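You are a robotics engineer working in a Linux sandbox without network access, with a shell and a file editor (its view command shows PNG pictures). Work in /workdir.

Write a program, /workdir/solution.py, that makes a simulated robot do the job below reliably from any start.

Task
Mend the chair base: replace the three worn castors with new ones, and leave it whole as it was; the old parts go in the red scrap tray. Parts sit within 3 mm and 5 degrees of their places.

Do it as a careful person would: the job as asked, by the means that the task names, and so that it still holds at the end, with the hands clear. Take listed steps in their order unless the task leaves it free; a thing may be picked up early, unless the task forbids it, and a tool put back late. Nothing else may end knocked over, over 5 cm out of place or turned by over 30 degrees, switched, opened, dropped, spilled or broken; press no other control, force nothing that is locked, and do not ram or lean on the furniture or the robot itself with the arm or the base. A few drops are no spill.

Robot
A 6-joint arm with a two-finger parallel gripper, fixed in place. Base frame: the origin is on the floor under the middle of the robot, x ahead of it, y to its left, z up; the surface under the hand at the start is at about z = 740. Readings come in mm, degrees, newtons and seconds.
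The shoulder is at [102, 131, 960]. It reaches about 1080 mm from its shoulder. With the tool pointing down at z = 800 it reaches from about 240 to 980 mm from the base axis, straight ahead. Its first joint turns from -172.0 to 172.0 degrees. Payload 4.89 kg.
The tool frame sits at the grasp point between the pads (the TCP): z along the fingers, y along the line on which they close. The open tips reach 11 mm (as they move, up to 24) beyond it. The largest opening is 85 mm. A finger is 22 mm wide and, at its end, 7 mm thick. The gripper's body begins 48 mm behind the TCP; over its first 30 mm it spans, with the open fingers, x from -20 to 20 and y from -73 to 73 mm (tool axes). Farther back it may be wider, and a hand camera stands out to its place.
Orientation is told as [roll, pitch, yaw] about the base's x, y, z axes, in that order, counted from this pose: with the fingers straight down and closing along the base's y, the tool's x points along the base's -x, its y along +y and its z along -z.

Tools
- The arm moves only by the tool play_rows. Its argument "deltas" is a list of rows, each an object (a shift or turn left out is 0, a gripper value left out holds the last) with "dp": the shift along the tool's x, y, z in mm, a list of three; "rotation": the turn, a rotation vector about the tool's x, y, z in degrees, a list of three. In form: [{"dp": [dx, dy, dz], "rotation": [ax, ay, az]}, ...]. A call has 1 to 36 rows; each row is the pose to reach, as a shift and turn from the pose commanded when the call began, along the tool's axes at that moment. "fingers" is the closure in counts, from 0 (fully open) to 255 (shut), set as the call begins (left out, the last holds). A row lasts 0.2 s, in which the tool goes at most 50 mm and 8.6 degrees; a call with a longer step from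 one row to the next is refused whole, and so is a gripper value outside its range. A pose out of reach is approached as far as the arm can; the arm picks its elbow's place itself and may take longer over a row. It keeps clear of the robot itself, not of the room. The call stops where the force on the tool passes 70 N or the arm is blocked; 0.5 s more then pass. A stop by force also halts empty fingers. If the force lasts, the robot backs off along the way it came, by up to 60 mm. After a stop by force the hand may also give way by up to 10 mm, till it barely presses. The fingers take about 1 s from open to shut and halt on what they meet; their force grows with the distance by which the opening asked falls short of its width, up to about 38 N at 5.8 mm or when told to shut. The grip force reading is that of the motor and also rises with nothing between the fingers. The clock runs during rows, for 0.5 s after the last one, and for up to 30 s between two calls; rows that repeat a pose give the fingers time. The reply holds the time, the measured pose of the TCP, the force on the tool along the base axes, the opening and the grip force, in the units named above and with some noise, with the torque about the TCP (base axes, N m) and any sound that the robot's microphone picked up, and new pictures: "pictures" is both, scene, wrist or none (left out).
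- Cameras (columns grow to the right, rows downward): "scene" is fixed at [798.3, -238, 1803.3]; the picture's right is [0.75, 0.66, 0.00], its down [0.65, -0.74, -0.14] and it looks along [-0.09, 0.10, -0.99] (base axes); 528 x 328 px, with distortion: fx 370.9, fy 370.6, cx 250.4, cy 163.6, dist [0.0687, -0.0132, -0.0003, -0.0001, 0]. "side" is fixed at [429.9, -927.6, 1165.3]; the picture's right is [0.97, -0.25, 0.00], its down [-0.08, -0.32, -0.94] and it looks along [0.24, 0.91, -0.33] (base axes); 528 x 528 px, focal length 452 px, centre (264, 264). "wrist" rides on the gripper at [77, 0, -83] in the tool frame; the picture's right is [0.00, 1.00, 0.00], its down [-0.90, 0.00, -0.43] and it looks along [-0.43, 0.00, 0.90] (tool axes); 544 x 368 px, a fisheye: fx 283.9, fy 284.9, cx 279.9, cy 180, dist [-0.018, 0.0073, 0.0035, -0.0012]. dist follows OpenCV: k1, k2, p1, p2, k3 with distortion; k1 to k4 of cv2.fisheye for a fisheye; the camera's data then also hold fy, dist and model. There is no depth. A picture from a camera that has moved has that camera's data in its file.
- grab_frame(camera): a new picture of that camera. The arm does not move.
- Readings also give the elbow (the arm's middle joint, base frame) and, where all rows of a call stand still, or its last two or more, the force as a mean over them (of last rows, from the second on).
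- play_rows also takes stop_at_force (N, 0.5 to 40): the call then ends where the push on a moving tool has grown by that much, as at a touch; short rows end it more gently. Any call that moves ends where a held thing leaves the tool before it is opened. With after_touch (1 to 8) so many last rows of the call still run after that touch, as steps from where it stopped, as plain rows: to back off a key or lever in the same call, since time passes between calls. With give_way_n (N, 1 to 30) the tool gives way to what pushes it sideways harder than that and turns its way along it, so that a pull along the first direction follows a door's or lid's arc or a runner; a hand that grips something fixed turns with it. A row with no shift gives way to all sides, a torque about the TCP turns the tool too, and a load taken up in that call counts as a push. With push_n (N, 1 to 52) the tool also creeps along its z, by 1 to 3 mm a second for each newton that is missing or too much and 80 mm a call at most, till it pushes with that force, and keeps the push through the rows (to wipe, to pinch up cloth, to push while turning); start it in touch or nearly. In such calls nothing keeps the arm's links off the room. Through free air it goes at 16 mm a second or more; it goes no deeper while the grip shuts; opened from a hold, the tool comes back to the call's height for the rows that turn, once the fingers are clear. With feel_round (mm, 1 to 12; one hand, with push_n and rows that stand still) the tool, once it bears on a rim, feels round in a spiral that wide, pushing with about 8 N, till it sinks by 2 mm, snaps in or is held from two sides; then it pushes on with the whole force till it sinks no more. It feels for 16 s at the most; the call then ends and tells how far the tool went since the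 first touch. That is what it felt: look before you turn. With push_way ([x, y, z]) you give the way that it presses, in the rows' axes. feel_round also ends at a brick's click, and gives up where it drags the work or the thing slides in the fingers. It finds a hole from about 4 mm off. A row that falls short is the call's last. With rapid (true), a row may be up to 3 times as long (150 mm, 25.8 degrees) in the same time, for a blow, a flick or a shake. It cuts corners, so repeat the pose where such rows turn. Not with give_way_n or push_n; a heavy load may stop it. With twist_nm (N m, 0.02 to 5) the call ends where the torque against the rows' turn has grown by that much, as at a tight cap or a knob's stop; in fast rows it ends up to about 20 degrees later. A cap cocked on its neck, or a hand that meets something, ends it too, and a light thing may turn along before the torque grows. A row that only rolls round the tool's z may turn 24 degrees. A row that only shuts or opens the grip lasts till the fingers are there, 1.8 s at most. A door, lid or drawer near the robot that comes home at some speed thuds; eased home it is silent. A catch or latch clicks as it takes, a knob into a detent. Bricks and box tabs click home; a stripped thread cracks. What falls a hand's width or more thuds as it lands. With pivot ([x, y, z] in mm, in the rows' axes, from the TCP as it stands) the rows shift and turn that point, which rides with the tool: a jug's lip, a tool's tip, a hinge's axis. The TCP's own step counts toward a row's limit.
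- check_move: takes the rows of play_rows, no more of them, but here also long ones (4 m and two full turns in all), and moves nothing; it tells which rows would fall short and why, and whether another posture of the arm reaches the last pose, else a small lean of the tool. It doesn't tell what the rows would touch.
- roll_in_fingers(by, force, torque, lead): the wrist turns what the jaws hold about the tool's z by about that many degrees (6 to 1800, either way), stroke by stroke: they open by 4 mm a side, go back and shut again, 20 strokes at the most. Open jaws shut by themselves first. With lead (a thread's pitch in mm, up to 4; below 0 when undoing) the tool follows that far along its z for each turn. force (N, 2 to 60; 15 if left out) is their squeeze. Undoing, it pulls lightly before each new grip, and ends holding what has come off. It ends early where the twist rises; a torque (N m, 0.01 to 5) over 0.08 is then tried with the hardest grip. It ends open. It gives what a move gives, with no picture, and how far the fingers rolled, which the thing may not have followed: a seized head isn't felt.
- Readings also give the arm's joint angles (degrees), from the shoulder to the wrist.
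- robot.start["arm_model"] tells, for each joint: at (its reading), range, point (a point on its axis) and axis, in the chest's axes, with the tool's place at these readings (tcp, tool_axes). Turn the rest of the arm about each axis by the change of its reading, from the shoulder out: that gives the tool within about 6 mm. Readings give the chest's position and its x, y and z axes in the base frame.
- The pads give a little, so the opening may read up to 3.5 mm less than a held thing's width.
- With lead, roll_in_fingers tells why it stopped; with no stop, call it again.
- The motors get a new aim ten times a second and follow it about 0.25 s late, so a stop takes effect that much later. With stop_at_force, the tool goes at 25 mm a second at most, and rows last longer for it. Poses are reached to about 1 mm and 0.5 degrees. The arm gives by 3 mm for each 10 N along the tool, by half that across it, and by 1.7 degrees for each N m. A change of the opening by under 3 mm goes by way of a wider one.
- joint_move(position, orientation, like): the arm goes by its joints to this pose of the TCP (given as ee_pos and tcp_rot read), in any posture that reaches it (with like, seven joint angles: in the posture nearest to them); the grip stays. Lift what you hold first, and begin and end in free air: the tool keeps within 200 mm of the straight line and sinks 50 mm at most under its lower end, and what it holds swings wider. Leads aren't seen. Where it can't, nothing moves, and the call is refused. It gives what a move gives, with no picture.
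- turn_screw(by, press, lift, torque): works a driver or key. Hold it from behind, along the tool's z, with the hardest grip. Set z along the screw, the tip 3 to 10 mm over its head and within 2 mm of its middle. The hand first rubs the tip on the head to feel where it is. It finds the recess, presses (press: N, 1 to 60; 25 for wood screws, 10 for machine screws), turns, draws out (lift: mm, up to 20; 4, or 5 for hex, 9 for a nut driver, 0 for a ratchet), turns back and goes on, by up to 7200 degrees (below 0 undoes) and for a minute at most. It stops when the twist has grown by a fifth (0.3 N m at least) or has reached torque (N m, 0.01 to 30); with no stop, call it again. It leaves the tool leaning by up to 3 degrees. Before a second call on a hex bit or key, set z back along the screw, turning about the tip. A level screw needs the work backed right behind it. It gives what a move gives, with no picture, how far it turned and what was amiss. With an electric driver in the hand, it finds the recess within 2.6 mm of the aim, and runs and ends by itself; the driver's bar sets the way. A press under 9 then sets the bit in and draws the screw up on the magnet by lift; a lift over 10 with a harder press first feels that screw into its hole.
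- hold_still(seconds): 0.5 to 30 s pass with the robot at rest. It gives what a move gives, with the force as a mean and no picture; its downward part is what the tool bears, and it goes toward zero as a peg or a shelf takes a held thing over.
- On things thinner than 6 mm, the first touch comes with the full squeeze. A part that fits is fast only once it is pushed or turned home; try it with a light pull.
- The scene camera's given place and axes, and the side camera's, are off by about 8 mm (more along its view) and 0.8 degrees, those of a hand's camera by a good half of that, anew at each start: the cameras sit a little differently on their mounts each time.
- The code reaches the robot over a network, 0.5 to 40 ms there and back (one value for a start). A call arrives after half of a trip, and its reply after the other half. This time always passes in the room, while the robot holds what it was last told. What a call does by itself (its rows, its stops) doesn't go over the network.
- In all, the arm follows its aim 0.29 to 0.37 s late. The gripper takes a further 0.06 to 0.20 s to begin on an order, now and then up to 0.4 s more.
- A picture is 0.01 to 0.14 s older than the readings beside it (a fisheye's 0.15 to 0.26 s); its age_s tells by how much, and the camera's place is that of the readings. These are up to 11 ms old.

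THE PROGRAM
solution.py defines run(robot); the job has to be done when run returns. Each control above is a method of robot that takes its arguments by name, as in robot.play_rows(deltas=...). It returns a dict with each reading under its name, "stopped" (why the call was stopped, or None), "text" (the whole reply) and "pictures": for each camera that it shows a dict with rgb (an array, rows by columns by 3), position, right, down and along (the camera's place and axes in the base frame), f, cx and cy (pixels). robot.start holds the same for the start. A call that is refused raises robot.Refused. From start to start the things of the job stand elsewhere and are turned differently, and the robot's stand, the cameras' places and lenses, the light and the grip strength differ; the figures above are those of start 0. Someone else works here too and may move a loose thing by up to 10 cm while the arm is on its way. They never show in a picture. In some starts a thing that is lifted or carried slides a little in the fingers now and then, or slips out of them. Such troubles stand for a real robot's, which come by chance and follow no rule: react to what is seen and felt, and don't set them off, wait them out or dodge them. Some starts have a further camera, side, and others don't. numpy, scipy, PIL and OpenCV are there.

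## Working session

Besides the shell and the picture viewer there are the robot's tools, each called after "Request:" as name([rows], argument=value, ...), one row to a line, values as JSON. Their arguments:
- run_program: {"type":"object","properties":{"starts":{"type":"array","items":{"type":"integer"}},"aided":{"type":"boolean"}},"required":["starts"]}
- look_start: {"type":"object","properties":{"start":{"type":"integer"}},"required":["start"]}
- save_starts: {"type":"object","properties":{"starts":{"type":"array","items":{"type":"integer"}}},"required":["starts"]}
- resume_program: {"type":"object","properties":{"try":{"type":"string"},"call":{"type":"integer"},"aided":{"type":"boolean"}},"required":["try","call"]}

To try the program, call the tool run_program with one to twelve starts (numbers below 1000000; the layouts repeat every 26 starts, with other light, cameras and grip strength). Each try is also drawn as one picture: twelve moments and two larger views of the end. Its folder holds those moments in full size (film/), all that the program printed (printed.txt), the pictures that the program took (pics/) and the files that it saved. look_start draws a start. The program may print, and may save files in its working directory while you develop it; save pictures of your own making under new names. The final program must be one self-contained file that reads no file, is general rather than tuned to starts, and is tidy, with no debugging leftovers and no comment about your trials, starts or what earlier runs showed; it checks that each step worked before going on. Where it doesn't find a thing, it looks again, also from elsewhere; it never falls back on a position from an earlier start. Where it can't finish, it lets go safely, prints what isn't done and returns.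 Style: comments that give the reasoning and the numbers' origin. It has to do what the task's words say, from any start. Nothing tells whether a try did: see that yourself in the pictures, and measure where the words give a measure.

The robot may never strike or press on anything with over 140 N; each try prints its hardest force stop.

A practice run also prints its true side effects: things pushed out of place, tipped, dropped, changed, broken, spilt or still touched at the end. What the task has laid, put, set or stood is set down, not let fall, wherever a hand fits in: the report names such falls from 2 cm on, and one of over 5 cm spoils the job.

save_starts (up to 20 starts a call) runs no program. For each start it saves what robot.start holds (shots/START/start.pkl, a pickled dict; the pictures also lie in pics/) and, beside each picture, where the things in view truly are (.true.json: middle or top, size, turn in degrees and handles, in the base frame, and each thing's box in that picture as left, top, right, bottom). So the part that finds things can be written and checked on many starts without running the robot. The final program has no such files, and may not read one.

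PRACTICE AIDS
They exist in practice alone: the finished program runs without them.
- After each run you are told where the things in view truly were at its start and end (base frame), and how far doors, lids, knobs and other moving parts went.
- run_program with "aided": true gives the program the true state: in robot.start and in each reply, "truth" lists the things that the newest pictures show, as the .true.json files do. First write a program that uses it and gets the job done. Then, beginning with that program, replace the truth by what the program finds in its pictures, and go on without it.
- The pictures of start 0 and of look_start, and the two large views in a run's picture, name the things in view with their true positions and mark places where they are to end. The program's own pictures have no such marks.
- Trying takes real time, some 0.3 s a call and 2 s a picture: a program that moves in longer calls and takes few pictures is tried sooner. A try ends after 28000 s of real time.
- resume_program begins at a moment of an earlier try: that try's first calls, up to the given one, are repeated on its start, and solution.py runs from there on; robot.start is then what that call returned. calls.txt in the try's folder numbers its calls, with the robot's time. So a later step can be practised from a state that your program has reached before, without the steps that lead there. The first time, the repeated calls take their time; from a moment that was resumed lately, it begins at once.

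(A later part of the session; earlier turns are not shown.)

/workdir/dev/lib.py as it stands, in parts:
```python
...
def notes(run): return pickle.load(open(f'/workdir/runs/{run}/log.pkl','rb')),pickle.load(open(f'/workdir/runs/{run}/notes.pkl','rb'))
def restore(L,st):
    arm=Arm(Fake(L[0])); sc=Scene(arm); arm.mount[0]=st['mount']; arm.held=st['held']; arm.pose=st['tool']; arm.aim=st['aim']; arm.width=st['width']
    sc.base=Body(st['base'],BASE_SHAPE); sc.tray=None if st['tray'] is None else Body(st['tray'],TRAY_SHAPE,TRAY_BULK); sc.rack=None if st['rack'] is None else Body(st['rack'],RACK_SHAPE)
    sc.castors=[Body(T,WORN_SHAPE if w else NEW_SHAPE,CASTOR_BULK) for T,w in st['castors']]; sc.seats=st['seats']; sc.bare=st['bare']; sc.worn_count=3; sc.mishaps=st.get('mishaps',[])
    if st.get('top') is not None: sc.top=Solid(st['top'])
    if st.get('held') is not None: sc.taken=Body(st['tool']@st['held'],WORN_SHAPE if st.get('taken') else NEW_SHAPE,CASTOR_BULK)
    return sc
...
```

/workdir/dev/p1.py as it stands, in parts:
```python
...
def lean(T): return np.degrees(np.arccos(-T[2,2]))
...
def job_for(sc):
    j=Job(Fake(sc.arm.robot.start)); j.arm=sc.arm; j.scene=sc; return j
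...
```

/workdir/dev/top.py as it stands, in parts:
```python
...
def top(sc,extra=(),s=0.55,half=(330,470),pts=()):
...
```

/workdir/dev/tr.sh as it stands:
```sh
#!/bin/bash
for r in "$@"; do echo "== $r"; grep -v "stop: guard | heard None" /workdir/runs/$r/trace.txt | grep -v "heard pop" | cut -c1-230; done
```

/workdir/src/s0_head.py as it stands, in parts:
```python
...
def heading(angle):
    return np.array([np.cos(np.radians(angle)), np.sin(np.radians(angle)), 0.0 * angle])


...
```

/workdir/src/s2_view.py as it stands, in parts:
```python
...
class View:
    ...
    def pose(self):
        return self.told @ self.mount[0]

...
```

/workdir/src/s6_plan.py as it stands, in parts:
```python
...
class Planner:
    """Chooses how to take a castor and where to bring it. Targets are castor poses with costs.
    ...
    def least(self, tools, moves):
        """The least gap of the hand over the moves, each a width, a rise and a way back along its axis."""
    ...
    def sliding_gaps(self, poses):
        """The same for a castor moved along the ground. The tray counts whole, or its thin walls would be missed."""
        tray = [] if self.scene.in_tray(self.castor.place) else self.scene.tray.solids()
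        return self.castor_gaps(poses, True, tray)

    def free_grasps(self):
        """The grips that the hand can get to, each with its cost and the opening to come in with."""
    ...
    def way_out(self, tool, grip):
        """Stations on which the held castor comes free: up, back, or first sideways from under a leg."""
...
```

Request:
run_program(starts=[104,105,106,107,108,109,110,111,112,113,114,115], aided=true)

```text
start 104: the program ran to its end; ended at 598 s after 219 calls; force stops 0; side effects: none; picture: runs/020_start104/film.png
truly, at the start (base frame, mm): castor middle [929.0, -110.0, 762.0], turned -11.0 degrees; castor middle [691.0, -449.0, 762.0], turned 19.0 degrees; castor middle [949.0, -208.0, 862.0], turned -90.0 degrees; castor middle [949.0, 74.0, 862.0], turned -90.0 degrees; castor middle [843.0, -303.0, 762.0], turned -170.0 degrees; worn castor middle [515.0, -67.0, 862.0], turned -90.0 degrees; worn castor middle [681.0, -295.0, 862.0], turned -90.0 degrees; worn castor middle [681.0, 162.0, 862.0], turned -90.0 degrees; scrap tray top [741.0, 182.0, 744.0], turned -150.0 degrees; castor rack middle [550.0, -310.0, 754.0], turned 0.0 degrees
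truly, at the end (base frame, mm): castor middle [681.0, 162.0, 862.0], turned -90.0 degrees; castor middle [515.0, -67.0, 862.0], turned -90.0 degrees; castor middle [949.0, -208.0, 862.0], turned -90.0 degrees; castor middle [949.0, 74.0, 862.0], turned -90.0 degrees; castor middle [681.0, -295.0, 862.0], turned -90.0 degrees; worn castor middle [754.0, 205.0, 766.0], turned -83.0 degrees; worn castor middle [830.0, 215.0, 766.0], turned -15.0 degrees; worn castor middle [700.0, 153.0, 766.0], turned -127.0 degrees; scrap tray top [741.0, 182.0, 744.0], turned -150.0 degrees; castor rack middle [550.0, -310.0, 754.0], turned 0.0 degrees
Done: the base has five sound castors, and the three worn ones lie in the scrap tray.

start 105: the program ran to its end; ended at 782 s after 250 calls; force stops 0; side effects: none; picture: runs/020_start105/film.png
truly, at the start (base frame, mm): castor middle [437.0, -301.0, 762.0], turned 153.0 degrees; castor middle [387.0, -567.0, 763.0], turned -137.0 degrees; castor middle [749.0, -308.0, 862.0], turned -90.0 degrees; castor middle [749.0, -26.0, 862.0], turned -90.0 degrees; castor middle [600.0, -290.0, 778.0], turned 105.0 degrees; worn castor middle [315.0, -167.0, 862.0], turned -90.0 degrees; worn castor middle [481.0, -395.0, 862.0], turned -90.0 degrees; worn castor middle [481.0, 61.0, 862.0], turned -90.0 degrees; scrap tray top [589.0, 106.0, 744.0], turned 165.0 degrees; red scrap tray middle [589.0, 106.0, 765.0], turned 165.0 degrees
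truly, at the end (base frame, mm): castor middle [481.0, -395.0, 862.0], turned -91.0 degrees; castor middle [481.0, 61.0, 862.0], turned -90.0 degrees; castor middle [749.0, -308.0, 862.0], turned -90.0 degrees; castor middle [749.0, -26.0, 862.0], turned -90.0 degrees; castor middle [315.0, -167.0, 862.0], turned -90.0 degrees; worn castor middle [653.0, 81.0, 766.0], turned -149.0 degrees; worn castor middle [521.0, 116.0, 766.0], turned -59.0 degrees; worn castor middle [592.0, 110.0, 766.0], turned -104.0 degrees; castor rack middle [322.0, -385.0, 754.0], turned -1.0 degrees
Looking again: a castor is not where it was expected.
Done: the base has five sound castors, and the three worn ones lie in the scrap tray.

start 106: the program ran to its end; ended at 663 s after 227 calls; force stops 0; side effects: none; picture: runs/020_start106/film.png
truly, at the start (base frame, mm): castor middle [653.0, -332.0, 762.0], turned 58.0 degrees; castor middle [764.0, -450.0, 762.0], turned -43.0 degrees; castor middle [949.0, -358.0, 862.0], turned -90.0 degrees; castor middle [949.0, -76.0, 862.0], turned -90.0 degrees; castor middle [752.0, -522.0, 778.0], turned 3.0 degrees; worn castor middle [515.0, -217.0, 862.0], turned -90.0 degrees; worn castor middle [681.0, -445.0, 862.0], turned -90.0 degrees; worn castor middle [681.0, 12.0, 862.0], turned -90.0 degrees; scrap tray top [639.0, 83.0, 744.0], turned 63.0 degrees; red scrap tray middle [639.0, 83.0, 765.0], turned 63.0 degrees
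truly, at the end (base frame, mm): castor middle [681.0, -445.0, 862.0], turned -89.0 degrees; castor middle [515.0, -217.0, 862.0], turned -90.0 degrees; castor middle [949.0, -358.0, 862.0], turned -90.0 degrees; castor middle [949.0, -76.0, 862.0], turned -90.0 degrees; castor middle [681.0, 12.0, 862.0], turned -90.0 degrees; worn castor middle [613.0, -7.0, 766.0], turned -72.0 degrees; worn castor middle [685.0, 145.0, 766.0], turned -95.0 degrees; worn castor middle [635.0, 85.0, 766.0], turned -27.0 degrees; scrap tray top [639.0, 83.0, 744.0], turned 63.0 degrees; castor rack middle [550.0, -460.0, 754.0], turned 0.0 degrees
Done: the base has five sound castors, and the three worn ones lie in the scrap tray.

start 107: the program ran to its end; ended at 651 s after 231 calls; force stops 0; side effects: none; picture: runs/020_start107/film.png
truly, at the start (base frame, mm): castor middle [420.0, -198.0, 762.0], turned -143.0 degrees; castor middle [664.0, -456.0, 762.0], turned -180.0 degrees; castor middle [849.0, -258.0, 862.0], turned -90.0 degrees; castor middle [849.0, 24.0, 862.0], turned -90.0 degrees; castor middle [696.0, -265.0, 764.0], turned 37.0 degrees; worn castor middle [415.0, -117.0, 862.0], turned -90.0 degrees; worn castor middle [581.0, -345.0, 862.0], turned -90.0 degrees; worn castor middle [581.0, 111.0, 862.0], turned -90.0 degrees; scrap tray top [602.0, 168.0, 744.0], turned 132.0 degrees; red scrap tray middle [602.0, 168.0, 765.0], turned 132.0 degrees
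truly, at the end (base frame, mm): castor middle [581.0, 111.0, 862.0], turned -90.0 degrees; castor middle [415.0, -117.0, 862.0], turned -91.0 degrees; castor middle [849.0, -258.0, 862.0], turned -90.0 degrees; castor middle [849.0, 24.0, 862.0], turned -90.0 degrees; castor middle [581.0, -345.0, 862.0], turned -90.0 degrees; worn castor middle [641.0, 113.0, 766.0], turned 177.0 degrees; worn castor middle [541.0, 220.0, 766.0], turned 154.0 degrees; worn castor middle [605.0, 172.0, 766.0], turned -139.0 degrees; castor rack middle [451.0, -357.0, 754.0], turned 1.0 degrees
Done: the base has five sound castors, and the three worn ones lie in the scrap tray.

start 108: the program ran to its end; ended at 522 s after 189 calls; force stops 0; side effects: none; picture: runs/020_start108/film.png
truly, at the start (base frame, mm): castor middle [644.0, -465.0, 762.0], turned -30.0 degrees; castor middle [545.0, -353.0, 762.0], turned 10.0 degrees; castor middle [849.0, -358.0, 862.0], turned -90.0 degrees; castor middle [849.0, -76.0, 862.0], turned -90.0 degrees; castor middle [563.0, -557.0, 762.0], turned -15.0 degrees; worn castor middle [415.0, -217.0, 862.0], turned -90.0 degrees; worn castor middle [581.0, -445.0, 862.0], turned -90.0 degrees; worn castor middle [581.0, 11.0, 862.0], turned -90.0 degrees; scrap tray top [610.0, 102.0, 744.0], turned 172.0 degrees; castor rack middle [448.0, -460.0, 754.0], turned 0.0 degrees
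truly, at the end (base frame, mm): castor middle [581.0, 11.0, 862.0], turned -90.0 degrees; castor middle [415.0, -217.0, 862.0], turned -90.0 degrees; castor middle [849.0, -358.0, 862.0], turned -90.0 degrees; castor middle [849.0, -76.0, 862.0], turned -90.0 degrees; castor middle [581.0, -445.0, 862.0], turned -90.0 degrees; worn castor middle [678.0, 85.0, 766.0], turned -143.0 degrees; worn castor middle [531.0, 102.0, 766.0], turned -165.0 degrees; worn castor middle [611.0, 107.0, 766.0], turned -98.0 degrees; scrap tray top [610.0, 102.0, 744.0], turned 172.0 degrees; castor rack middle [448.0, -460.0, 754.0], turned 0.0 degrees
Done: the base has five sound castors, and the three worn ones lie in the scrap tray.

start 109: the program ran to its end; ended at 1608 s after 519 calls; force stops 0; side effects: castor on the floor; picture: runs/020_start109/film.png
truly, at the start (base frame, mm): castor middle [703.0, -437.0, 778.0], turned -84.0 degrees; castor middle [542.0, -350.0, 773.0], turned -166.0 degrees; castor middle [849.0, -208.0, 862.0], turned -90.0 degrees; castor middle [849.0, 74.0, 862.0], turned -90.0 degrees; castor middle [710.0, -343.0, 778.0], turned -81.0 degrees; worn castor middle [415.0, -67.0, 862.0], turned -90.0 degrees; worn castor middle [581.0, -295.0, 862.0], turned -90.0 degrees; worn castor middle [581.0, 161.0, 862.0], turned -90.0 degrees; scrap tray top [567.0, 259.0, 744.0], turned 69.0 degrees; red scrap tray middle [567.0, 259.0, 765.0], turned 69.0 degrees
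truly, at the end (base frame, mm): castor middle [1750.0, -501.0, 23.0], turned -17.0 degrees; castor middle [581.0, 161.0, 862.0], turned -90.0 degrees; castor middle [849.0, -208.0, 862.0], turned -90.0 degrees; castor middle [849.0, 74.0, 862.0], turned -90.0 degrees; castor middle [581.0, -295.0, 862.0], turned -90.0 degrees; worn castor middle [594.0, 340.0, 766.0], turned -21.0 degrees; worn castor middle [573.0, 248.0, 766.0], turned -66.0 degrees; worn castor middle [533.0, 182.0, 766.0], turned -22.0 degrees
Looking again: a castor slipped out of the fingers.
Looking again: a castor slipped out of the fingers.
Looking again: the fingers closed to 61 mm, not to 54 mm.
Looking again: a castor slipped out of the fingers.
Looking again: a castor slipped out of the fingers.
Looking again: a castor is no longer where it was.
Not done: 1 of the five sockets lack a sound castor that sits well.

start 110: the program ran to its end; ended at 891 s after 250 calls; force stops 0; side effects: none; picture: runs/020_start110/film.png
truly, at the start (base frame, mm): castor middle [765.0, -390.0, 778.0], turned -119.0 degrees; castor middle [426.0, -197.0, 784.0], turned 179.0 degrees; castor middle [849.0, -158.0, 862.0], turned -90.0 degrees; castor middle [849.0, 124.0, 862.0], turned -90.0 degrees; castor middle [471.0, -77.0, 763.0], turned 109.0 degrees; worn castor middle [415.0, -17.0, 862.0], turned -90.0 degrees; worn castor middle [581.0, -245.0, 862.0], turned -90.0 degrees; worn castor middle [581.0, 211.0, 862.0], turned -90.0 degrees; scrap tray top [568.0, 264.0, 744.0], turned 44.0 degrees; castor rack middle [451.0, -230.0, 754.0], turned -6.0 degrees
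truly, at the end (base frame, mm): castor middle [581.0, 211.0, 862.0], turned -90.0 degrees; castor middle [581.0, -245.0, 862.0], turned -90.0 degrees; castor middle [849.0, -158.0, 862.0], turned -90.0 degrees; castor middle [849.0, 124.0, 862.0], turned -90.0 degrees; castor middle [465.0, -80.0, 763.0], turned 110.0 degrees; worn castor middle [518.0, 212.0, 766.0], turned -24.0 degrees; worn castor middle [623.0, 305.0, 766.0], turned -91.0 degrees; worn castor middle [564.0, 268.0, 766.0], turned -46.0 degrees; scrap tray top [568.0, 264.0, 744.0], turned 44.0 degrees; castor rack middle [450.0, -231.0, 754.0], turned -5.0 degrees
Looking again: no way was found to move a castor.
Looking again: no way was found to move a castor.
Looking again: no way was found to move a castor.
Looking again: no way was found to move a castor.
Not done: 1 of the five sockets lack a sound castor that sits well.

start 111: the program ran to its end; ended at 732 s after 281 calls; force stops 0; side effects: none; picture: runs/020_start111/film.png
truly, at the start (base frame, mm): castor middle [346.0, 292.0, 778.0], turned 174.0 degrees; castor middle [773.0, 199.0, 773.0], turned -31.0 degrees; castor middle [348.0, 219.0, 862.0], turned 135.0 degrees; castor middle [548.0, 19.0, 862.0], turned 135.0 degrees; castor middle [427.0, 387.0, 762.0], turned 162.0 degrees; worn castor middle [755.0, 426.0, 862.0], turned 135.0 degrees; worn castor middle [476.0, 470.0, 862.0], turned 135.0 degrees; worn castor middle [799.0, 147.0, 862.0], turned 135.0 degrees; scrap tray top [890.0, 134.0, 744.0], turned -143.0 degrees
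truly, at the end (base frame, mm): castor middle [755.0, 426.0, 862.0], turned 136.0 degrees; castor middle [476.0, 470.0, 862.0], turned 135.0 degrees; castor middle [348.0, 219.0, 862.0], turned 135.0 degrees; castor middle [548.0, 19.0, 862.0], turned 135.0 degrees; castor middle [799.0, 147.0, 862.0], turned 135.0 degrees; worn castor middle [825.0, 81.0, 766.0], turned 127.0 degrees; worn castor middle [892.0, 144.0, 766.0], turned 82.0 degrees; worn castor middle [956.0, 189.0, 766.0], turned -53.0 degrees; scrap tray top [890.0, 134.0, 744.0], turned -143.0 degrees; red scrap tray middle [890.0, 134.0, 765.0], turned -143.0 degrees; castor rack middle [558.0, 573.0, 754.0], turned -135.0 degrees
Done: the base has five sound castors, and the three worn ones lie in the scrap tray.

start 112: the program ran to its end; ended at 789 s after 257 calls; force stops 0; side effects: none; picture: runs/020_start112/film.png
truly, at the start (base frame, mm): castor middle [566.0, -123.0, 773.0], turned -46.0 degrees; castor middle [641.0, -497.0, 762.0], turned 174.0 degrees; castor middle [899.0, -308.0, 862.0], turned -90.0 degrees; castor middle [899.0, -26.0, 862.0], turned -90.0 degrees; castor middle [794.0, -486.0, 778.0], turned -9.0 degrees; worn castor middle [465.0, -167.0, 862.0], turned -90.0 degrees; worn castor middle [631.0, -395.0, 862.0], turned -90.0 degrees; worn castor middle [631.0, 61.0, 862.0], turned -90.0 degrees; scrap tray top [736.0, 107.0, 744.0], turned 33.0 degrees; red scrap tray middle [736.0, 107.0, 765.0], turned 33.0 degrees
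truly, at the end (base frame, mm): castor middle [465.0, -167.0, 862.0], turned -90.0 degrees; castor middle [631.0, 61.0, 862.0], turned -89.0 degrees; castor middle [899.0, -308.0, 862.0], turned -90.0 degrees; castor middle [899.0, -26.0, 862.0], turned -90.0 degrees; castor middle [631.0, -395.0, 862.0], turned -90.0 degrees; worn castor middle [735.0, 93.0, 766.0], turned 123.0 degrees; worn castor middle [801.0, 160.0, 766.0], turned 78.0 degrees; worn castor middle [657.0, 70.0, 766.0], turned -169.0 degrees; castor rack middle [500.0, -410.0, 754.0], turned 0.0 degrees
Done: the base has five sound castors, and the three worn ones lie in the scrap tray.

start 113: the program ran to its end; ended at 845 s after 263 calls; force stops 0; side effects: none; picture: runs/020_start113/film.png
truly, at the start (base frame, mm): castor middle [327.0, -303.0, 763.0], turned -136.0 degrees; castor middle [561.0, -389.0, 773.0], turned -171.0 degrees; castor middle [799.0, -308.0, 862.0], turned -90.0 degrees; castor middle [799.0, -26.0, 862.0], turned -90.0 degrees; castor middle [582.0, -451.0, 763.0], turned -24.0 degrees; worn castor middle [365.0, -167.0, 862.0], turned -90.0 degrees; worn castor middle [531.0, -395.0, 862.0], turned -90.0 degrees; worn castor middle [531.0, 61.0, 862.0], turned -90.0 degrees; scrap tray top [584.0, 125.0, 744.0], turned -35.0 degrees; red scrap tray middle [584.0, 125.0, 765.0], turned -35.0 degrees
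truly, at the end (base frame, mm): castor middle [365.0, -167.0, 862.0], turned -90.0 degrees; castor middle [531.0, 61.0, 862.0], turned -89.0 degrees; castor middle [799.0, -308.0, 862.0], turned -90.0 degrees; castor middle [799.0, -26.0, 862.0], turned -90.0 degrees; castor middle [531.0, -395.0, 862.0], turned -90.0 degrees; worn castor middle [636.0, 81.0, 766.0], turned -169.0 degrees; worn castor middle [524.0, 158.0, 766.0], turned -79.0 degrees; worn castor middle [587.0, 130.0, 766.0], turned -125.0 degrees; scrap tray top [584.0, 125.0, 744.0], turned -35.0 degrees; castor rack middle [458.0, -423.0, 754.0], turned 21.0 degrees
Done: the base has five sound castors, and the three worn ones lie in the scrap tray.

start 114: the program ran to its end; ended at 832 s after 262 calls; force stops 0; side effects: none; picture: runs/020_start114/film.png
truly, at the start (base frame, mm): castor middle [620.0, -74.0, 778.0], turned -45.0 degrees; castor middle [678.0, -234.0, 762.0], turned -90.0 degrees; castor middle [949.0, -258.0, 862.0], turned -90.0 degrees; castor middle [949.0, 24.0, 862.0], turned -90.0 degrees; castor middle [602.0, -300.0, 763.0], turned -50.0 degrees; worn castor middle [515.0, -117.0, 862.0], turned -90.0 degrees; worn castor middle [681.0, -345.0, 862.0], turned -90.0 degrees; worn castor middle [681.0, 112.0, 862.0], turned -90.0 degrees; scrap tray top [656.0, 157.0, 744.0], turned 179.0 degrees; red scrap tray middle [656.0, 157.0, 765.0], turned 179.0 degrees
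truly, at the end (base frame, mm): castor middle [515.0, -117.0, 862.0], turned -91.0 degrees; castor middle [681.0, 112.0, 862.0], turned -89.0 degrees; castor middle [949.0, -258.0, 862.0], turned -90.0 degrees; castor middle [949.0, 24.0, 862.0], turned -90.0 degrees; castor middle [681.0, -345.0, 862.0], turned -90.0 degrees; worn castor middle [725.0, 149.0, 766.0], turned -137.0 degrees; worn castor middle [579.0, 147.0, 766.0], turned -159.0 degrees; worn castor middle [657.0, 162.0, 766.0], turned -91.0 degrees; castor rack middle [530.0, -362.0, 754.0], turned 2.0 degrees
Looking again: a castor is not where it was expected.
Done: the base has five sound castors, and the three worn ones lie in the scrap tray.

start 115: the program ran to its end; ended at 756 s after 265 calls; force stops 0; side effects: none; picture: runs/020_start115/film.png
truly, at the start (base frame, mm): castor middle [706.0, -307.0, 773.0], turned 126.0 degrees; castor middle [884.0, -368.0, 762.0], turned -166.0 degrees; castor middle [849.0, -308.0, 862.0], turned -90.0 degrees; castor middle [849.0, -26.0, 862.0], turned -90.0 degrees; castor middle [465.0, -441.0, 784.0], turned 4.0 degrees; worn castor middle [415.0, -167.0, 862.0], turned -90.0 degrees; worn castor middle [581.0, -395.0, 862.0], turned -90.0 degrees; worn castor middle [581.0, 61.0, 862.0], turned -90.0 degrees; red scrap tray middle [588.0, 139.0, 765.0], turned 20.0 degrees
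truly, at the end (base frame, mm): castor middle [581.0, -395.0, 862.0], turned -90.0 degrees; castor middle [581.0, 61.0, 862.0], turned -90.0 degrees; castor middle [849.0, -308.0, 862.0], turned -90.0 degrees; castor middle [849.0, -26.0, 862.0], turned -90.0 degrees; castor middle [415.0, -167.0, 862.0], turned -90.0 degrees; worn castor middle [527.0, 111.0, 766.0], turned -25.0 degrees; worn castor middle [655.0, 156.0, 766.0], turned -115.0 degrees; worn castor middle [585.0, 146.0, 766.0], turned -70.0 degrees; castor rack middle [432.0, -327.0, 754.0], turned 2.0 degrees
Looking again: a castor slipped out of the fingers.
Done: the base has five sound castors, and the three worn ones lie in the scrap tray.
```

```bash
cd /workdir; dev/tr.sh 020_start109 | grep -v -E "seated|stock|stays|confirmed|worn \[" | sed -n 5,200p | cut -c1-170 | grep -v -E "^\[[0-9]+ [0-9]+s\] measured"
```

```text
[25 516s] plan [580.4 161.8 880.5] c0.6 r0.2 g0.0 w46/66 lean 30>12 out1 tilt>42
[33 550s] taken worn c0.6 g0.0 w 46.0 lean 30
[40 581s] in hand: shift [ 1.3  0.9 -1. ] turn [ 0.1 -0.5  0.2] tip [ 1.   1.  -0.7] [533.1 179.8 818.6] yaw -21.6 tilt 41.7 lean -0.1 | true d=[ 0.1 -1.2  1.6] yaw -22.0
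[47 607s] let go [532.5 181.6 767. ] yaw -21.7 tilt 42.1 lean 0.0
[52 642s] plan [414.9 -66.9 880.1] c0.6 r0.2 g0.0 w46/66 lean 30>12 out1 tilt>42
[60 672s] taken worn c0.6 g0.0 w 46.4 lean 30
[65 692s] in hand: shift [1.4 0.2 0.5] turn [ 0.2 -1.2  0.2] tip [0.6 0.1 1.4] [595.4 338.8 817. ] yaw -21.7 tilt 41.1 lean 0.3 | true d=[ 0.4 -0.2  1. ] yaw -21.0 tilt 4
[70 708s] let go [594.1 340.2 767.8] yaw -21.6 tilt 42.2 lean 0.2
[75 774s] plan [ 581.3 -295.4  879.7] c0.3 r0.2 g0.0 w46/66 lean 30>12 out1 tilt>42
[83 802s] taken worn c0.3 g0.0 w 45.9 lean 30
[88 831s] in hand: shift [ 1.4  0.7 -1.3] turn [ 0.2 -0.5  0.1] tip [ 1.1  0.6 -0.9] [572.4 246.8 818.3] yaw -66.5 tilt 41.5 lean 0.2 | true d=[-0.6 -1.2  1.3] yaw -66.0 
[93 850s] let go [572.5 248.3 767.6] yaw -66.2 tilt 41.9 lean 0.0
[98 898s] plan [ 711.4 -352.4  766.3] c3.1 r0.4 g0.1 w46/66 lean 26>49 out1 tilt>71
[98 916s] plan [ 704.1 -446.7  766. ] c3.4 r0.3 g0.1 w46/66 lean 16>59 out1 tilt>71
[98 935s] plan [ 527.7 -353.8  765.8] c2.6 r0.3 g0.1 w46/66 lean 17>58 out1 tilt>42
[103 983s] plan [ 527.6 -354.   765.8] c2.6 r0.3 g0.1 w46/66 lean 17>58 out1 tilt>42
[112 1008s] taken new c2.6 g0.1 w 46.0 lean 18
[116 1041s] in hand: shift [0.7 0.5 0.2] turn [ 0.1 -1.  -0.1] tip [ 1.2  0.7 -0.7] [719.7 104.8 813.6] yaw 60.3 tilt 43.3 lean -0.2 | true d=[-0.3  0.8  1.6] yaw 60.0 ti
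[123 1068s] let go [721.5 104.5 763.7] yaw 60.3 tilt 42.3 lean -0.2
[123 1095s] plan [ 711.4 -352.4  766.3] c3.0 r0.4 g0.1 w46/66 lean 26>49 out1 tilt>71
[123 1117s] plan [ 704.1 -446.7  766. ] c4.0 r1.3 g0.1 w46/66 lean 26>49 out1 tilt>71
[123 1121s] plan [715.8  94.6 776.3] c0.3 r0.1 g0.0 w46/66 lean 22>20 out1 tilt>0
[128 1147s] plan [716.2  93.9 776.1] c0.2 r0.1 g0.0 w46/66 lean 21>20 out1 tilt>0
[137 1168s] taken new c0.2 g0.0 w 46.2 lean 22
[139 1187s] in hand: shift [ 0.6  0.7 -0.1] turn [-0.1  1.7 -0. ] tip [ 2.   0.8 -1.2] [580.4 159.9 913.1] yaw -89.9 tilt 1.9 lean -0.2 | true d=[-0.6 -1.1  1.1] yaw -90.
[144 1205s]    stop: None | heard snap at [580.7, 161.2, 879.8] F [-3.2, -1.8, 9.1] w 46.2
[152 1218s] let go [580.  160.3 862.7] yaw -90.0 tilt 0.5 lean 0.2
[152 1231s] plan [ 711.4 -352.4  766.3] c3.0 r0.4 g0.1 w46/66 lean 26>49 out1 tilt>71
[152 1244s] plan [ 704.1 -446.7  766. ] c3.4 r0.3 g0.1 w46/66 lean 16>59 out1 tilt>71
[158 1272s] plan [ 711.  -351.9  765.3] c3.2 r0.4 g0.1 w46/66 lean 19>59 out1 tilt>71
[165 1291s] taken new c3.2 g0.1 w 45.9 lean 19
[166 1300s]    stop: stopped in row 35: the held thing left the tool; the commanded pose is now the measured one | heard None at [711.3, -287.5, 861.4] F [0.8, 1.0, -0.6]
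[166 1300s] deliver TROUBLE a castor slipped out of the fingers
[182 1374s]     new [ 702.9 -437.   780.2] yaw -84.5 tilt 145.7 lean -0.4
[182 1374s]     new [ 815.1 -218.   763.8] yaw 109.7 tilt 90.2 lean -89.8
[182 1379s] plan [ 704.  -446.5  766.1] c2.9 r0.3 g0.1 w46/66 lean 16>59 out1 tilt>71
[182 1384s] plan [ 799.1 -223.7  763.7] c5.1 r1.5 g1.2 w54/74 lean 30>30 out3 tilt>90
[188 1420s] plan [ 703.5 -446.4  765.1] c2.9 r0.3 g0.1 w46/66 lean 16>59 out1 tilt>71
[197 1442s] taken new c2.9 g0.1 w 45.9 lean 16
[198 1451s]    stop: stopped in row 35: the held thing left the tool; the commanded pose is now the measured one | heard thud, thud at [677.9, -357.8, 859.2] F [-0.1, 0.0
[198 1451s] deliver TROUBLE a castor slipped out of the fingers
[219 1535s]     new [ 815.2 -218.   764.6] yaw 110.9 tilt 90.5 lean -89.4
[223 1555s] plan [ 798.8 -223.5  763.5] c4.7 r1.5 g1.2 w54/74 lean 30>30 out3 tilt>90
[233 1579s] take TROUBLE the fingers closed to 61 mm, not to 54 mm
[258 1658s]     new [ 815.6 -218.1  765. ] yaw 110.9 tilt 90.4 lean -89.5
[262 1675s] plan [ 799.3 -224.1  763.7] c5.4 r2.2 g1.2 w54/74 lean 30>30 out3 tilt>90
[273 1755s] dragged [-56. -97.   0.] open 64.0 lean 37 expect [ 759.7 -316.9  763.9] yaw 109.7 tilt 90.1 lean -89.6
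[277 1764s] plan [ 739.8 -320.9  763.5] c1.6 r1.1 g0.7 w60/80 lean 40>50 out1 tilt>0
[287 1786s] taken new c1.6 g0.7 w 58.5 lean 40
[288 1788s]    stop: stopped in row 10: the held thing left the tool; the commanded pose is now the measured one | heard thud at [715.3, -319.2, 923.9] F [-0.3, 0.6, 0.7]
[288 1788s] deliver TROUBLE a castor slipped out of the fingers
[314 1889s]     new [ 570.8 -338.8  765.2] yaw -19.9 tilt 92.2 lean -87.6
[318 1907s] plan [ 575.9 -323.1  763.2] c4.2 r1.0 g0.7 w60/80 lean 30>30 out3 tilt>90
[327 1928s] taken new c4.2 g0.7 w 58.8 lean 31
[330 1941s] in hand: shift [ 1.5  0.7 -0.4] turn [ 0.  -0.2 -0.1] tip [ 1.6  0.9 -0.5] [ 698.4 -322.5  815.6] yaw 149.9 tilt 90.0 lean -89.9 | true d=[-0.6 -0.5  1.6] yaw
[335 1956s] let go [ 699.8 -321.4  765. ] yaw 149.9 tilt 89.9 lean -89.8
[339 1966s] plan [ 691.9 -336.1  763.9] c1.6 r1.1 g0.7 w60/80 lean 40>50 out1 tilt>0
[348 1986s] taken new c1.6 g0.7 w 58.5 lean 40
[349 1988s]    stop: stopped in row 8: the held thing left the tool; the commanded pose is now the measured one | heard None at [683.7, -337.5, 920.2] F [-0.1, 0.5, -1.0]
[349 1988s] deliver TROUBLE a castor slipped out of the fingers
[370 2079s]     new [ 673.6 -381.1  764.2] yaw 150.6 tilt 90.1 lean -89.8
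[374 2101s] plan [ 664.9 -395.8  763.8] c2.4 r0.9 g0.7 w60/80 lean 30>60 out1 tilt>0
[378 2115s] confirm TROUBLE a castor is no longer where it was
[378 2115s] take TROUBLE a castor is no longer where it was
[415 2256s]     new [ 583.  -422.6  764.3] yaw 152.6 tilt 90.0 lean -89.7
[419 2276s] plan [ 574.5 -438.   764. ] c4.3 r0.7 g0.6 w60/80 lean 1>0 out1 tilt>90
[428 2302s] taken new c4.3 g0.6 w 58.9 lean 1
[431 2317s] in hand: shift [ 1.8 -0.  -0.4] turn [ 0.1 -1.5  0.1] tip [1.8 0.  1.1] [ 602.1 -418.5  815.9] yaw -60.2 tilt 88.6 lean -88.6 | true d=[-0.9 -0.5  1.9] yaw -6
[436 2330s] let go [ 603.6 -417.4  765.8] yaw -60.2 tilt 90.3 lean -89.7
[440 2339s] plan [ 619.3 -408.4  763.1] c1.6 r1.1 g0.7 w60/80 lean 42>50 out1 tilt>0
[449 2359s] taken new c1.6 g0.7 w 56.7 lean 42
[451 2369s] in hand: shift [-20.1   1.   16. ] turn [-141.    -0.  -111.9] tip [-18.1  37.   13.5] [ 605.1 -293.9  919.3] yaw 90.2 tilt 3.3 lean 3.3 | true d=[-2.9  5.1 -
[457 2409s]    FEEL ['mean force: [1.56, 1.35, 7.3]', 'the tool went since the first touch: [6.5, 2.6, -5.6]']
[459 2418s] plan [ 587.6 -294.4  930.8] c4.6 r1.2 g1.2 w60/None lean 53>37 out1 tilt>90
[462 2434s] in hand: shift [ 0.  -0.1 -0.6] turn [ 0.  -1.2  0.1] tip [-0.7 -0.1  0.3] [ 723.7 -250.1  814.6] yaw -30.3 tilt 88.8 lean 88.8 | true d=[6.7 2.9 4.6] yaw 166
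[467 2447s] let go [ 724.3 -250.1  770.2] yaw -30.2 tilt 89.8 lean 89.8
[471 2458s] plan [ 712.5 -273.8  763.6] c1.6 r1.1 g0.7 w60/80 lean 40>50 out1 tilt>0
[480 2480s] taken new c1.6 g0.7 w 59.0 lean 40
[482 2490s] in hand: shift [-0.8  0.4 -0.9] turn [ 0.4 -1.3 -0.3] tip [-1.7 -0.1 -0.1] [ 581.4 -294.9  913.6] yaw -90.1 tilt 1.5 lean 1.5 | true d=[-0.6  0.1  1.6] yaw -9
[487 2502s]    stop: None | heard snap at [571.8, -295.2, 883.2] F [-8.5, 6.2, 7.0] w 59.0
[497 2515s] let go [ 580.  -294.7  863.3] yaw -89.7 tilt 0.4 lean -0.3
[519 2577s] end, robot time 1608.3 pictures 149
```

```bash
cd /workdir; dev/tr.sh 020_start110 | grep -v -E "seated|stays|confirmed|worn \[" | grep -E "plan|drag|TROUBLE|stock|new" | cut -c1-170 | sed -n 1,45p; cat dev/top.py | head -30
```

```text
[25 382s] stock: base [655.3 -34.7 740.3] mount [-0.9  1.7  2.3] tray [568.2 263.8 740.3] top [ 351.1 -451.4] [992.8 579.4] rack [ 451.1 -229.7  740.3] bare 482
[25 382s]     new [471.4 -77.4 763. ] yaw 108.6 tilt 89.4 lean 89.3
[25 382s]     new [ 426.6 -197.6  783.6] yaw 178.8 tilt 17.7 lean -0.1
[25 382s]     new [ 765.7 -390.3  779.5] yaw -118.8 tilt 145.7 lean 0.0
[25 517s] plan [580.8 212.  880.2] c0.6 r0.1 g0.0 w46/66 lean 20>22 out1 tilt>42
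[49 656s] plan [415.3 -17.1 879.7] c0.4 r0.1 g0.1 w46/66 lean 20>22 out1 tilt>42
[74 806s] plan [ 581.4 -245.5  879.3] c0.3 r0.1 g0.0 w46/66 lean 20>22 out1 tilt>42
[98 961s] plan [487.5 -72.  763.2] none
[98 963s] plan [ 431.7 -197.7  799.8] c0.1 r0.1 g0.1 w46/66 lean 8>10 out1 tilt>0
[98 979s] plan [ 761.  -398.7  765.4] c2.7 r0.3 g0.1 w46/66 lean 16>59 out1 tilt>71
[102 1074s] plan [487.2 -72.  763.1] none
[112 1187s] dragged [-7.7 -2.1  0. ] open 64.0 lean 10 expect [464.5 -79.9 763. ] yaw 108.8 tilt 90.5 lean 89.5
[112 1196s] plan [480.6 -74.4 762.9] none
[112 1197s] plan [ 431.7 -197.7  799.8] c0.2 r0.1 g0.1 w46/66 lean 8>10 out1 tilt>0
[112 1202s] plan [ 761.  -398.7  765.4] c2.7 r0.3 g0.1 w46/66 lean 16>59 out1 tilt>71
[116 1254s] plan [481.4 -73.4 762.7] none
[126 1342s] stock: base [655.3 -34.7 740.3] mount [-0.9  1.7  2.3] tray [568.1 263.4 740.3] top [ 351.1 -451.4] [992.8 579.4] rack [ 450.  -231.   740.3] bare 402
[126 1342s]     new [465.2 -79.3 763.8] yaw 108.1 tilt 88.9 lean 86.9
[126 1342s]     new [ 425.6 -198.7  784.5] yaw 178.7 tilt 17.8 lean 0.2
[126 1342s]     new [ 765.7 -390.1  779.1] yaw -119.0 tilt 145.8 lean -0.1
[126 1344s] plan [ 430.8 -198.8  800.7] c0.1 r0.1 g0.1 w46/66 lean 8>10 out1 tilt>0
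[126 1355s] plan [ 761.1 -398.4  765. ] c2.7 r0.3 g0.1 w46/66 lean 16>59 out1 tilt>71
[130 1373s] plan [ 430.8 -198.   800.4] c0.1 r0.1 g0.1 w46/66 lean 7>10 out1 tilt>0
[138 1389s] taken new c0.1 g0.1 w 46.1 lean 7
[158 1441s] plan [ 761.  -397.8  764.6] c2.9 r0.3 g0.1 w46/66 lean 17>59 out1 tilt>71
[165 1462s] taken new c2.9 g0.1 w 46.0 lean 17
[180 1525s] plan [ 714.8 -238.7  769.7] c0.7 r0.2 g0.1 w46/66 lean 22>50 out1 tilt>0
[189 1547s] taken new c0.7 g0.1 w 46.1 lean 22
[207 1615s] plan [481.1 -73.9 763. ] none
[218 1684s] stock: base [655.3 -34.7 740.3] mount [-0.9  1.7  2.3] tray [568.2 263.2 740.3] top [ 351.1 -451.4] [992.8 579.4] rack [ 450.5 -230.7  740.3] bare 419
[218 1684s]     new [465.4 -79.2 763.2] yaw 107.8 tilt 89.4 lean 88.2
[224 1733s] plan [481.1 -74.4 763.6] none
[235 1810s] stock: base [655.3 -34.7 740.3] mount [-0.9  1.7  2.3] tray [568.1 263.2 740.3] top [ 351.1 -451.4] [992.8 579.4] rack [ 450.4 -231.4  740.3] bare 414
[235 1810s]     new [465.3 -79.5 763.1] yaw 108.2 tilt 89.5 lean 87.5
[239 1841s] plan [481.6 -74.9 764.4] none
[250 1913s] stock: base [655.3 -34.7 740.3] mount [-0.9  1.7  2.3] tray [568.4 263.3 740.3] top [ 351.1 -451.4] [992.8 579.4] rack [ 450.7 -231.1  740.3] bare 398
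[250 1913s]     new [465.5 -79.4 764.1] yaw 108.0 tilt 89.3 lean 87.4
from p1 import *
def top(sc,extra=(),s=0.55,half=(330,470),pts=()):
    R=turn((bearing(sc.seats[0][:3,0])+90)*Z); hub=sc.base.place
    im=np.full((int(2*half[1]*s),int(2*half[0]*s),3),225,np.uint8)
    px=lambda p:(((np.asarray(p)-hub)@R)[...,:2]*(s,-s)+(half[0]*s,half[1]*s)).astype(np.int32)
    def dr(solids,col,fill=True):
        for so in solids:
            h=cv2.convexHull(px(so.corners))
            if fill: cv2.fillConvexPoly(im,h,col)
            cv2.polylines(im,[h],True,(0,0,0) if fill else col,1)
    if sc.tray: dr(sc.tray.solids(),(90,90,230))
    if sc.rack: dr(sc.rack.solids(),(110,180,220))
    for c in sc.castors:
        if sc.seat_of(c) is None: dr(sorted(c.solids(),key=lambda s:s.middle[2]),(170,170,170) if c.worn else (110,110,110))
    dr(sc.base.solids(),(200,60,0),False)
    for c in sc.castors:
        if sc.seat_of(c) is not None: dr(c.obstacles()[:1],(0,160,0),False)
    dr(extra,(255,0,255),False)
    for p in pts: cv2.circle(im,tuple(map(int,px(p))),1,(0,120,0),-1)
    for c in sc.castors:
        if sc.seat_of(c) is None and not c.worn: cv2.putText(im,'%.0f'%np.degrees(np.arccos(c.pose[2,2])),tuple(map(int,px(c.place)+(16,14))),0,.4,(0,0,200),1)
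    return im
if __name__=='__main__':
    ids=list(map(int,sys.argv[1:])); sheet([top(truth_scene(i)) for i in ids],'a.png',5,ids)
```

```bash
cd /workdir; export OMP_NUM_THREADS=1 OPENBLAS_NUM_THREADS=1; cat > dev/t1.py <<'E'
from top import *
L,N=notes('020_start110')
ims=[]
for call in (102,207):
    st=[s for s in N if s['name']=='plan_new' and s['call']==call][0]; sc=restore(L,st); j=job_for(sc)
    c=min(sc.castors,key=lambda c:np.linalg.norm(c.place-st['args'][0][:3,3]))
    P=Planner(sc,c); G=sorted(P.free_grasps(),key=lambda g:g[0]); print(call,len(G))
    for cost,g,o in G[:12]: print('  %.1f w%d back%d a%d o%d lean %.0f'%(cost,g.width,g.back,g.angle,o,lean(c.pose@g.tool)), P.way_out(c.pose@g.tool,g) is not None)
    ims.append(top(sc,s=1.0))
cv2.imwrite('/workdir/pics/a.png',np.hstack(ims))
E
python3 dev/t1.py; grep -h "plan \[4[78]" runs/0*_start{6,32,58}/trace.txt | head
```

```text
102 10
  1.4 w54 back10 a60 o74 lean 30 False
  1.4 w54 back10 a60 o74 lean 30 False
  1.5 w54 back10 a75 o74 lean 15 False
  1.5 w54 back10 a75 o74 lean 15 False
  1.7 w54 back10 a45 o74 lean 45 False
  1.7 w54 back10 a45 o74 lean 45 False
  2.1 w54 back10 a60 o63 lean 30 False
  2.4 w54 back10 a60 o63 lean 30 False
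  2.6 w54 back10 a45 o63 lean 45 False
  2.6 w54 back10 a45 o63 lean 45 False
207 8
  1.3 w54 back10 a75 o74 lean 15 False
  1.3 w54 back10 a75 o74 lean 15 False
  1.3 w54 back10 a60 o74 lean 30 False
  1.4 w54 back10 a60 o74 lean 30 False
  1.6 w54 back10 a45 o74 lean 45 False
  1.6 w54 back10 a45 o74 lean 45 False
  1.8 w54 back10 a60 o63 lean 30 False
  1.9 w54 back10 a60 o63 lean 30 False
[92 366s] plan [486.6 -71.8 762.9] none
[116 439s] plan [486.6 -71.8 762.9] none
[140 509s] plan [486.6 -71.8 762.9] none
[172 599s] plan [486.4 -72.  763.4] none
[186 651s] plan [486.2 -71.8 763.4] none
[200 696s] plan [486.4 -71.6 763.3] none
[214 742s] plan [486.7 -71.7 763.1] none
[228 790s] plan [486.5 -71.7 763. ] none
[242 836s] plan [486.4 -72.2 763.7] none
[256 895s] plan [486.3 -71.7 763.2] nonegrep: runs/0*_start32/trace.txt: No such file or directory
```

View /workdir/pics/a.png

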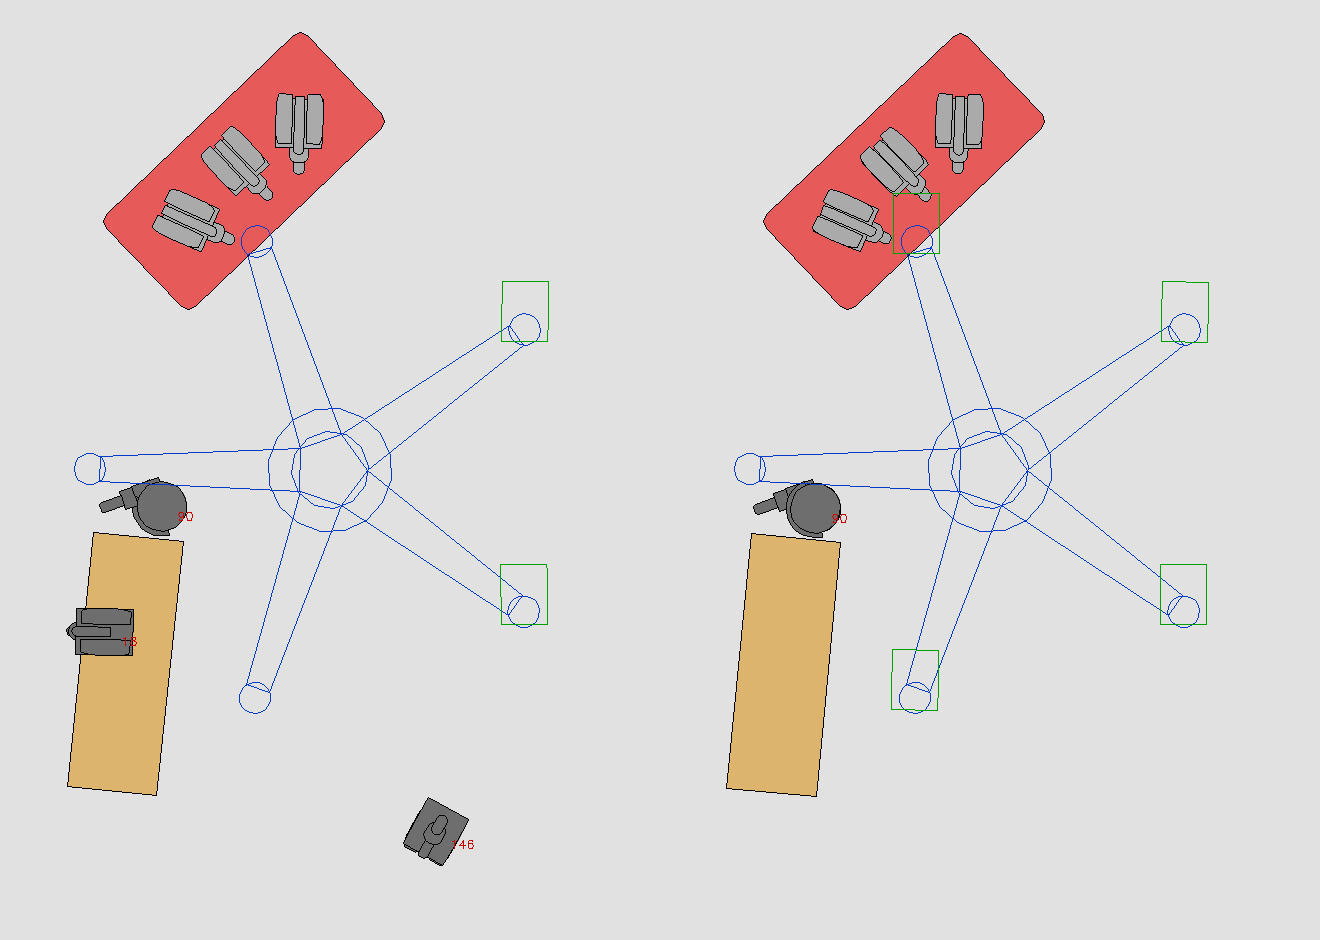

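```bash
cd /workdir; export OMP_NUM_THREADS=1 OPENBLAS_NUM_THREADS=1; cat > dev/t2.py <<'E'
from top import *
np.set_printoptions(precision=0,linewidth=200)
L,N=notes('020_start110')
for call in (102,207):
    st=[s for s in N if s['name']=='plan_new' and s['call']==call][0]; sc=restore(L,st); j=job_for(sc)
    c=min(sc.castors,key=lambda c:np.linalg.norm(c.place-st['args'][0][:3,3]))
    P=Planner(sc,c); G=sorted(P.free_grasps(),key=lambda g:g[0]); print(call,len(G))
    for a in (150,165,170,175,180,-10,0,10,30):
        M=np.array([pose(f*heading(a)+3*Z) for f in range(0,131,10)])
        print(a,'castor',P.sliding_gaps(M@c.pose),'hand',P.least(M@c.pose@G[0][1].tool,[(54,0,0)]).round(),'up',np.min([P.sliding_gaps(pose(r*Z)@M@c.pose) for r in (15,30,45)],0))
E
python3 dev/t2.py
```

```text
102 10
150 castor [ 3.  7. 11. 16. 17. 19. 21. 23. 23. 23. 23. 23. 23. 23.] hand [  8.   7.   4.  -1.  -3.  -8. -11. -11. -12. -11.  -9. -13. -11. -10.] up [ -3.  -7. -10. -11. -11. -13. -11.  -9. -13. -10. -10. -11.  -1.   9.]
165 castor [ 3.  5.  6.  8. 10. 11. 13. 15. 16. 20. 23. 23. 23. 23.] hand [  8.   8.   5.  -3.  -9.  -8.  -6.  -6.  -4.  -4.  -9. -10. -10.  -9.] up [ -3.  -5.  -7.  -9.  -8. -10. -14. -11.  -8. -10. -12.  -5.   4.  13.]
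170 castor [ 3.  4.  5.  5.  6.  7.  8.  9. 11. 15. 21. 23. 23. 24.] hand [  8.   8.   5.  -3.  -9. -11.  -8.  -7.  -5.  -4.  -1.  -2.  -2.   1.] up [ -3.  -4.  -5.  -7.  -8.  -9. -13. -14. -12. -11.  -7.   0.   8.  18.]
175 castor [ 3.  3.  3.  3.  3.  3.  3.  2.  6. 12. 17. 23. 23. 26.] hand [  8.   8.   5.  -3. -10. -11.  -7. -10. -11.  -6.   0.   7.   9.  12.] up [-3. -3. -4. -4. -4. -5. -8. -9. -9. -6. -1.  6. 14. 23.]
180 castor [ 3.  2.  1.  0. -1. -2. -3.  0.  4.  8. 14. 19. 24. 29.] hand [  8.   9.   5.  -3. -10. -11.  -7. -10. -11.  -6.   0.   7.  14.  22.] up [-3. -2. -2. -1. -1. -2. -3. -3. -2.  1.  6. 13. 21. 29.]
-10 castor [  3.   2.   2.   2.   3.   4.   5.   6.   8.   9.   3.  -5.  -9. -11.] hand [  8.   9.  10.   7.   9.  10.   3.  -6.  -8. -11. -17. -18. -18. -18.] up [ -3.  -1.  -0.   1.   2.   4.   5.   6.   7.   9.   5.  -5. -15. -17.]
0 castor [  3.   4.   5.   6.   4.   2.  -0.  -1.  -3.  -5.  -7.  -8. -10. -12.] hand [  8.   8.   7.   7.   5.   3.   1.  -4.  -7. -11. -15. -17. -18. -18.] up [ -3.  -3.  -4.  -4.  -5.  -5.  -6.  -6.  -6.  -7.  -7.  -8. -11. -16.]
10 castor [  3.   6.   6.   4.   2.  -0.  -2.  -5.  -7.  -9. -11. -13. -14. -20.] hand [  8.   6.   4.   2.  -1.  -3.  -5.  -7.  -9. -11. -13. -16. -24. -33.] up [ -3.  -5.  -7.  -9. -11. -13. -15. -17. -17. -17. -18. -17. -18. -20.]
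30 castor [  3.   9.   6.   4.   2.   0.  -2.  -4.  -5.  -7.  -9. -11. -11. -13.] hand [  8.   4.   1.  -3.  -9. -11. -16. -18. -18. -18. -18. -23. -31. -31.] up [ -3.  -8. -13. -13. -14. -14. -17. -17. -17. -17. -17. -18. -18. -19.]
207 8
150 castor [ 2.  6. 10. 14. 19. 21. 23. 23. 23. 23. 23. 23. 23. 23.] hand [  8.   3.  -1.  -6. -10. -12. -10. -11. -12. -11. -12. -11. -13. -13.] up [ -1.  -5. -10.  -9. -10. -11. -10. -12. -10.  -8. -10.  -7.   3.  13.]
165 castor [ 2.  4.  5.  7.  9. 10. 12. 14. 15. 21. 23. 23. 23. 26.] hand [  8.   6.   4.   1.  -1.  -3.  -5.  -7.  -9. -11. -11. -13. -11. -12.] up [ -1.  -3.  -5.  -7.  -7. -13. -12. -11. -11. -12.  -7.   2.  11.  19.]
170 castor [ 2.  3.  4.  4.  5.  6.  7.  8. 12. 18. 22. 23. 24. 26.] hand [ 8.  7.  5.  4.  3.  1.  0. -1. -2. -6. -7. -8. -6. -6.] up [ -1.  -2.  -3.  -4.  -6.  -8. -10. -11. -12.  -7.  -1.   7.  15.  24.]
175 castor [ 2.  2.  2.  2.  2.  2.  2.  5.  8. 12. 18. 23. 24. 29.] hand [8. 7. 7. 7. 6. 6. 5. 5. 5. 1. 0. 1. 4. 4.] up [-1. -1. -1. -2. -2. -5. -6. -7. -5. -1.  5. 12. 21. 29.]
180 castor [ 2.  1.  0. -1. -2. -3. -4. -1.  5.  8. 15. 23. 28. 30.] hand [ 8.  8.  9.  9. 10. 10. 11. 11. 11.  9.  9. 10. 14. 15.] up [-1. -0.  0. -1. -2. -3. -4. -1.  1.  6. 12. 19. 26. 30.]
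-10 castor [ 2.  1.  0.  0.  1.  4.  7.  8. 10. 11.  9.  1. -6. -9.] hand [  8.   9.  10.  12.  12.   7.   6.   2.  -1.  -1.  -8. -14. -17. -19.] up [ -1.   1.   0.   1.   1.   4.   7.   8.  10.  11.   9.   0. -10. -18.]
0 castor [  2.   3.   4.   5.   5.   3.   2.   1.  -1.  -3.  -5.  -6.  -6. -11.] hand [  8.   7.   7.   7.   6.   6.   5.   4.   0.   1.  -7. -11. -18. -19.] up [ -1.  -1.  -2.  -2.  -3.  -3.  -3.  -4.  -4.  -5.  -5.  -6.  -6. -15.]
10 castor [  2.   4.   7.   6.   3.   1.  -1.  -3.  -5.  -8. -10. -12. -14. -13.] hand [  8.   6.   4.   1.  -1.  -3.  -3.  -5.  -7.  -9. -15. -16. -22. -27.] up [ -1.  -3.  -5.  -7.  -9. -11. -14. -16. -17. -17. -18. -18. -18. -18.]
30 castor [  2.   8.   8.   6.   4.   2.  -0.  -2.  -4.  -6.  -8.  -9. -10. -11.] hand [  8.   3.  -3.  -6.  -7. -13. -15. -16. -18. -18. -18. -18. -23. -23.] up [ -1.  -6. -11. -13. -13. -14. -16. -17. -17. -17. -17. -16. -18. -19.]
```

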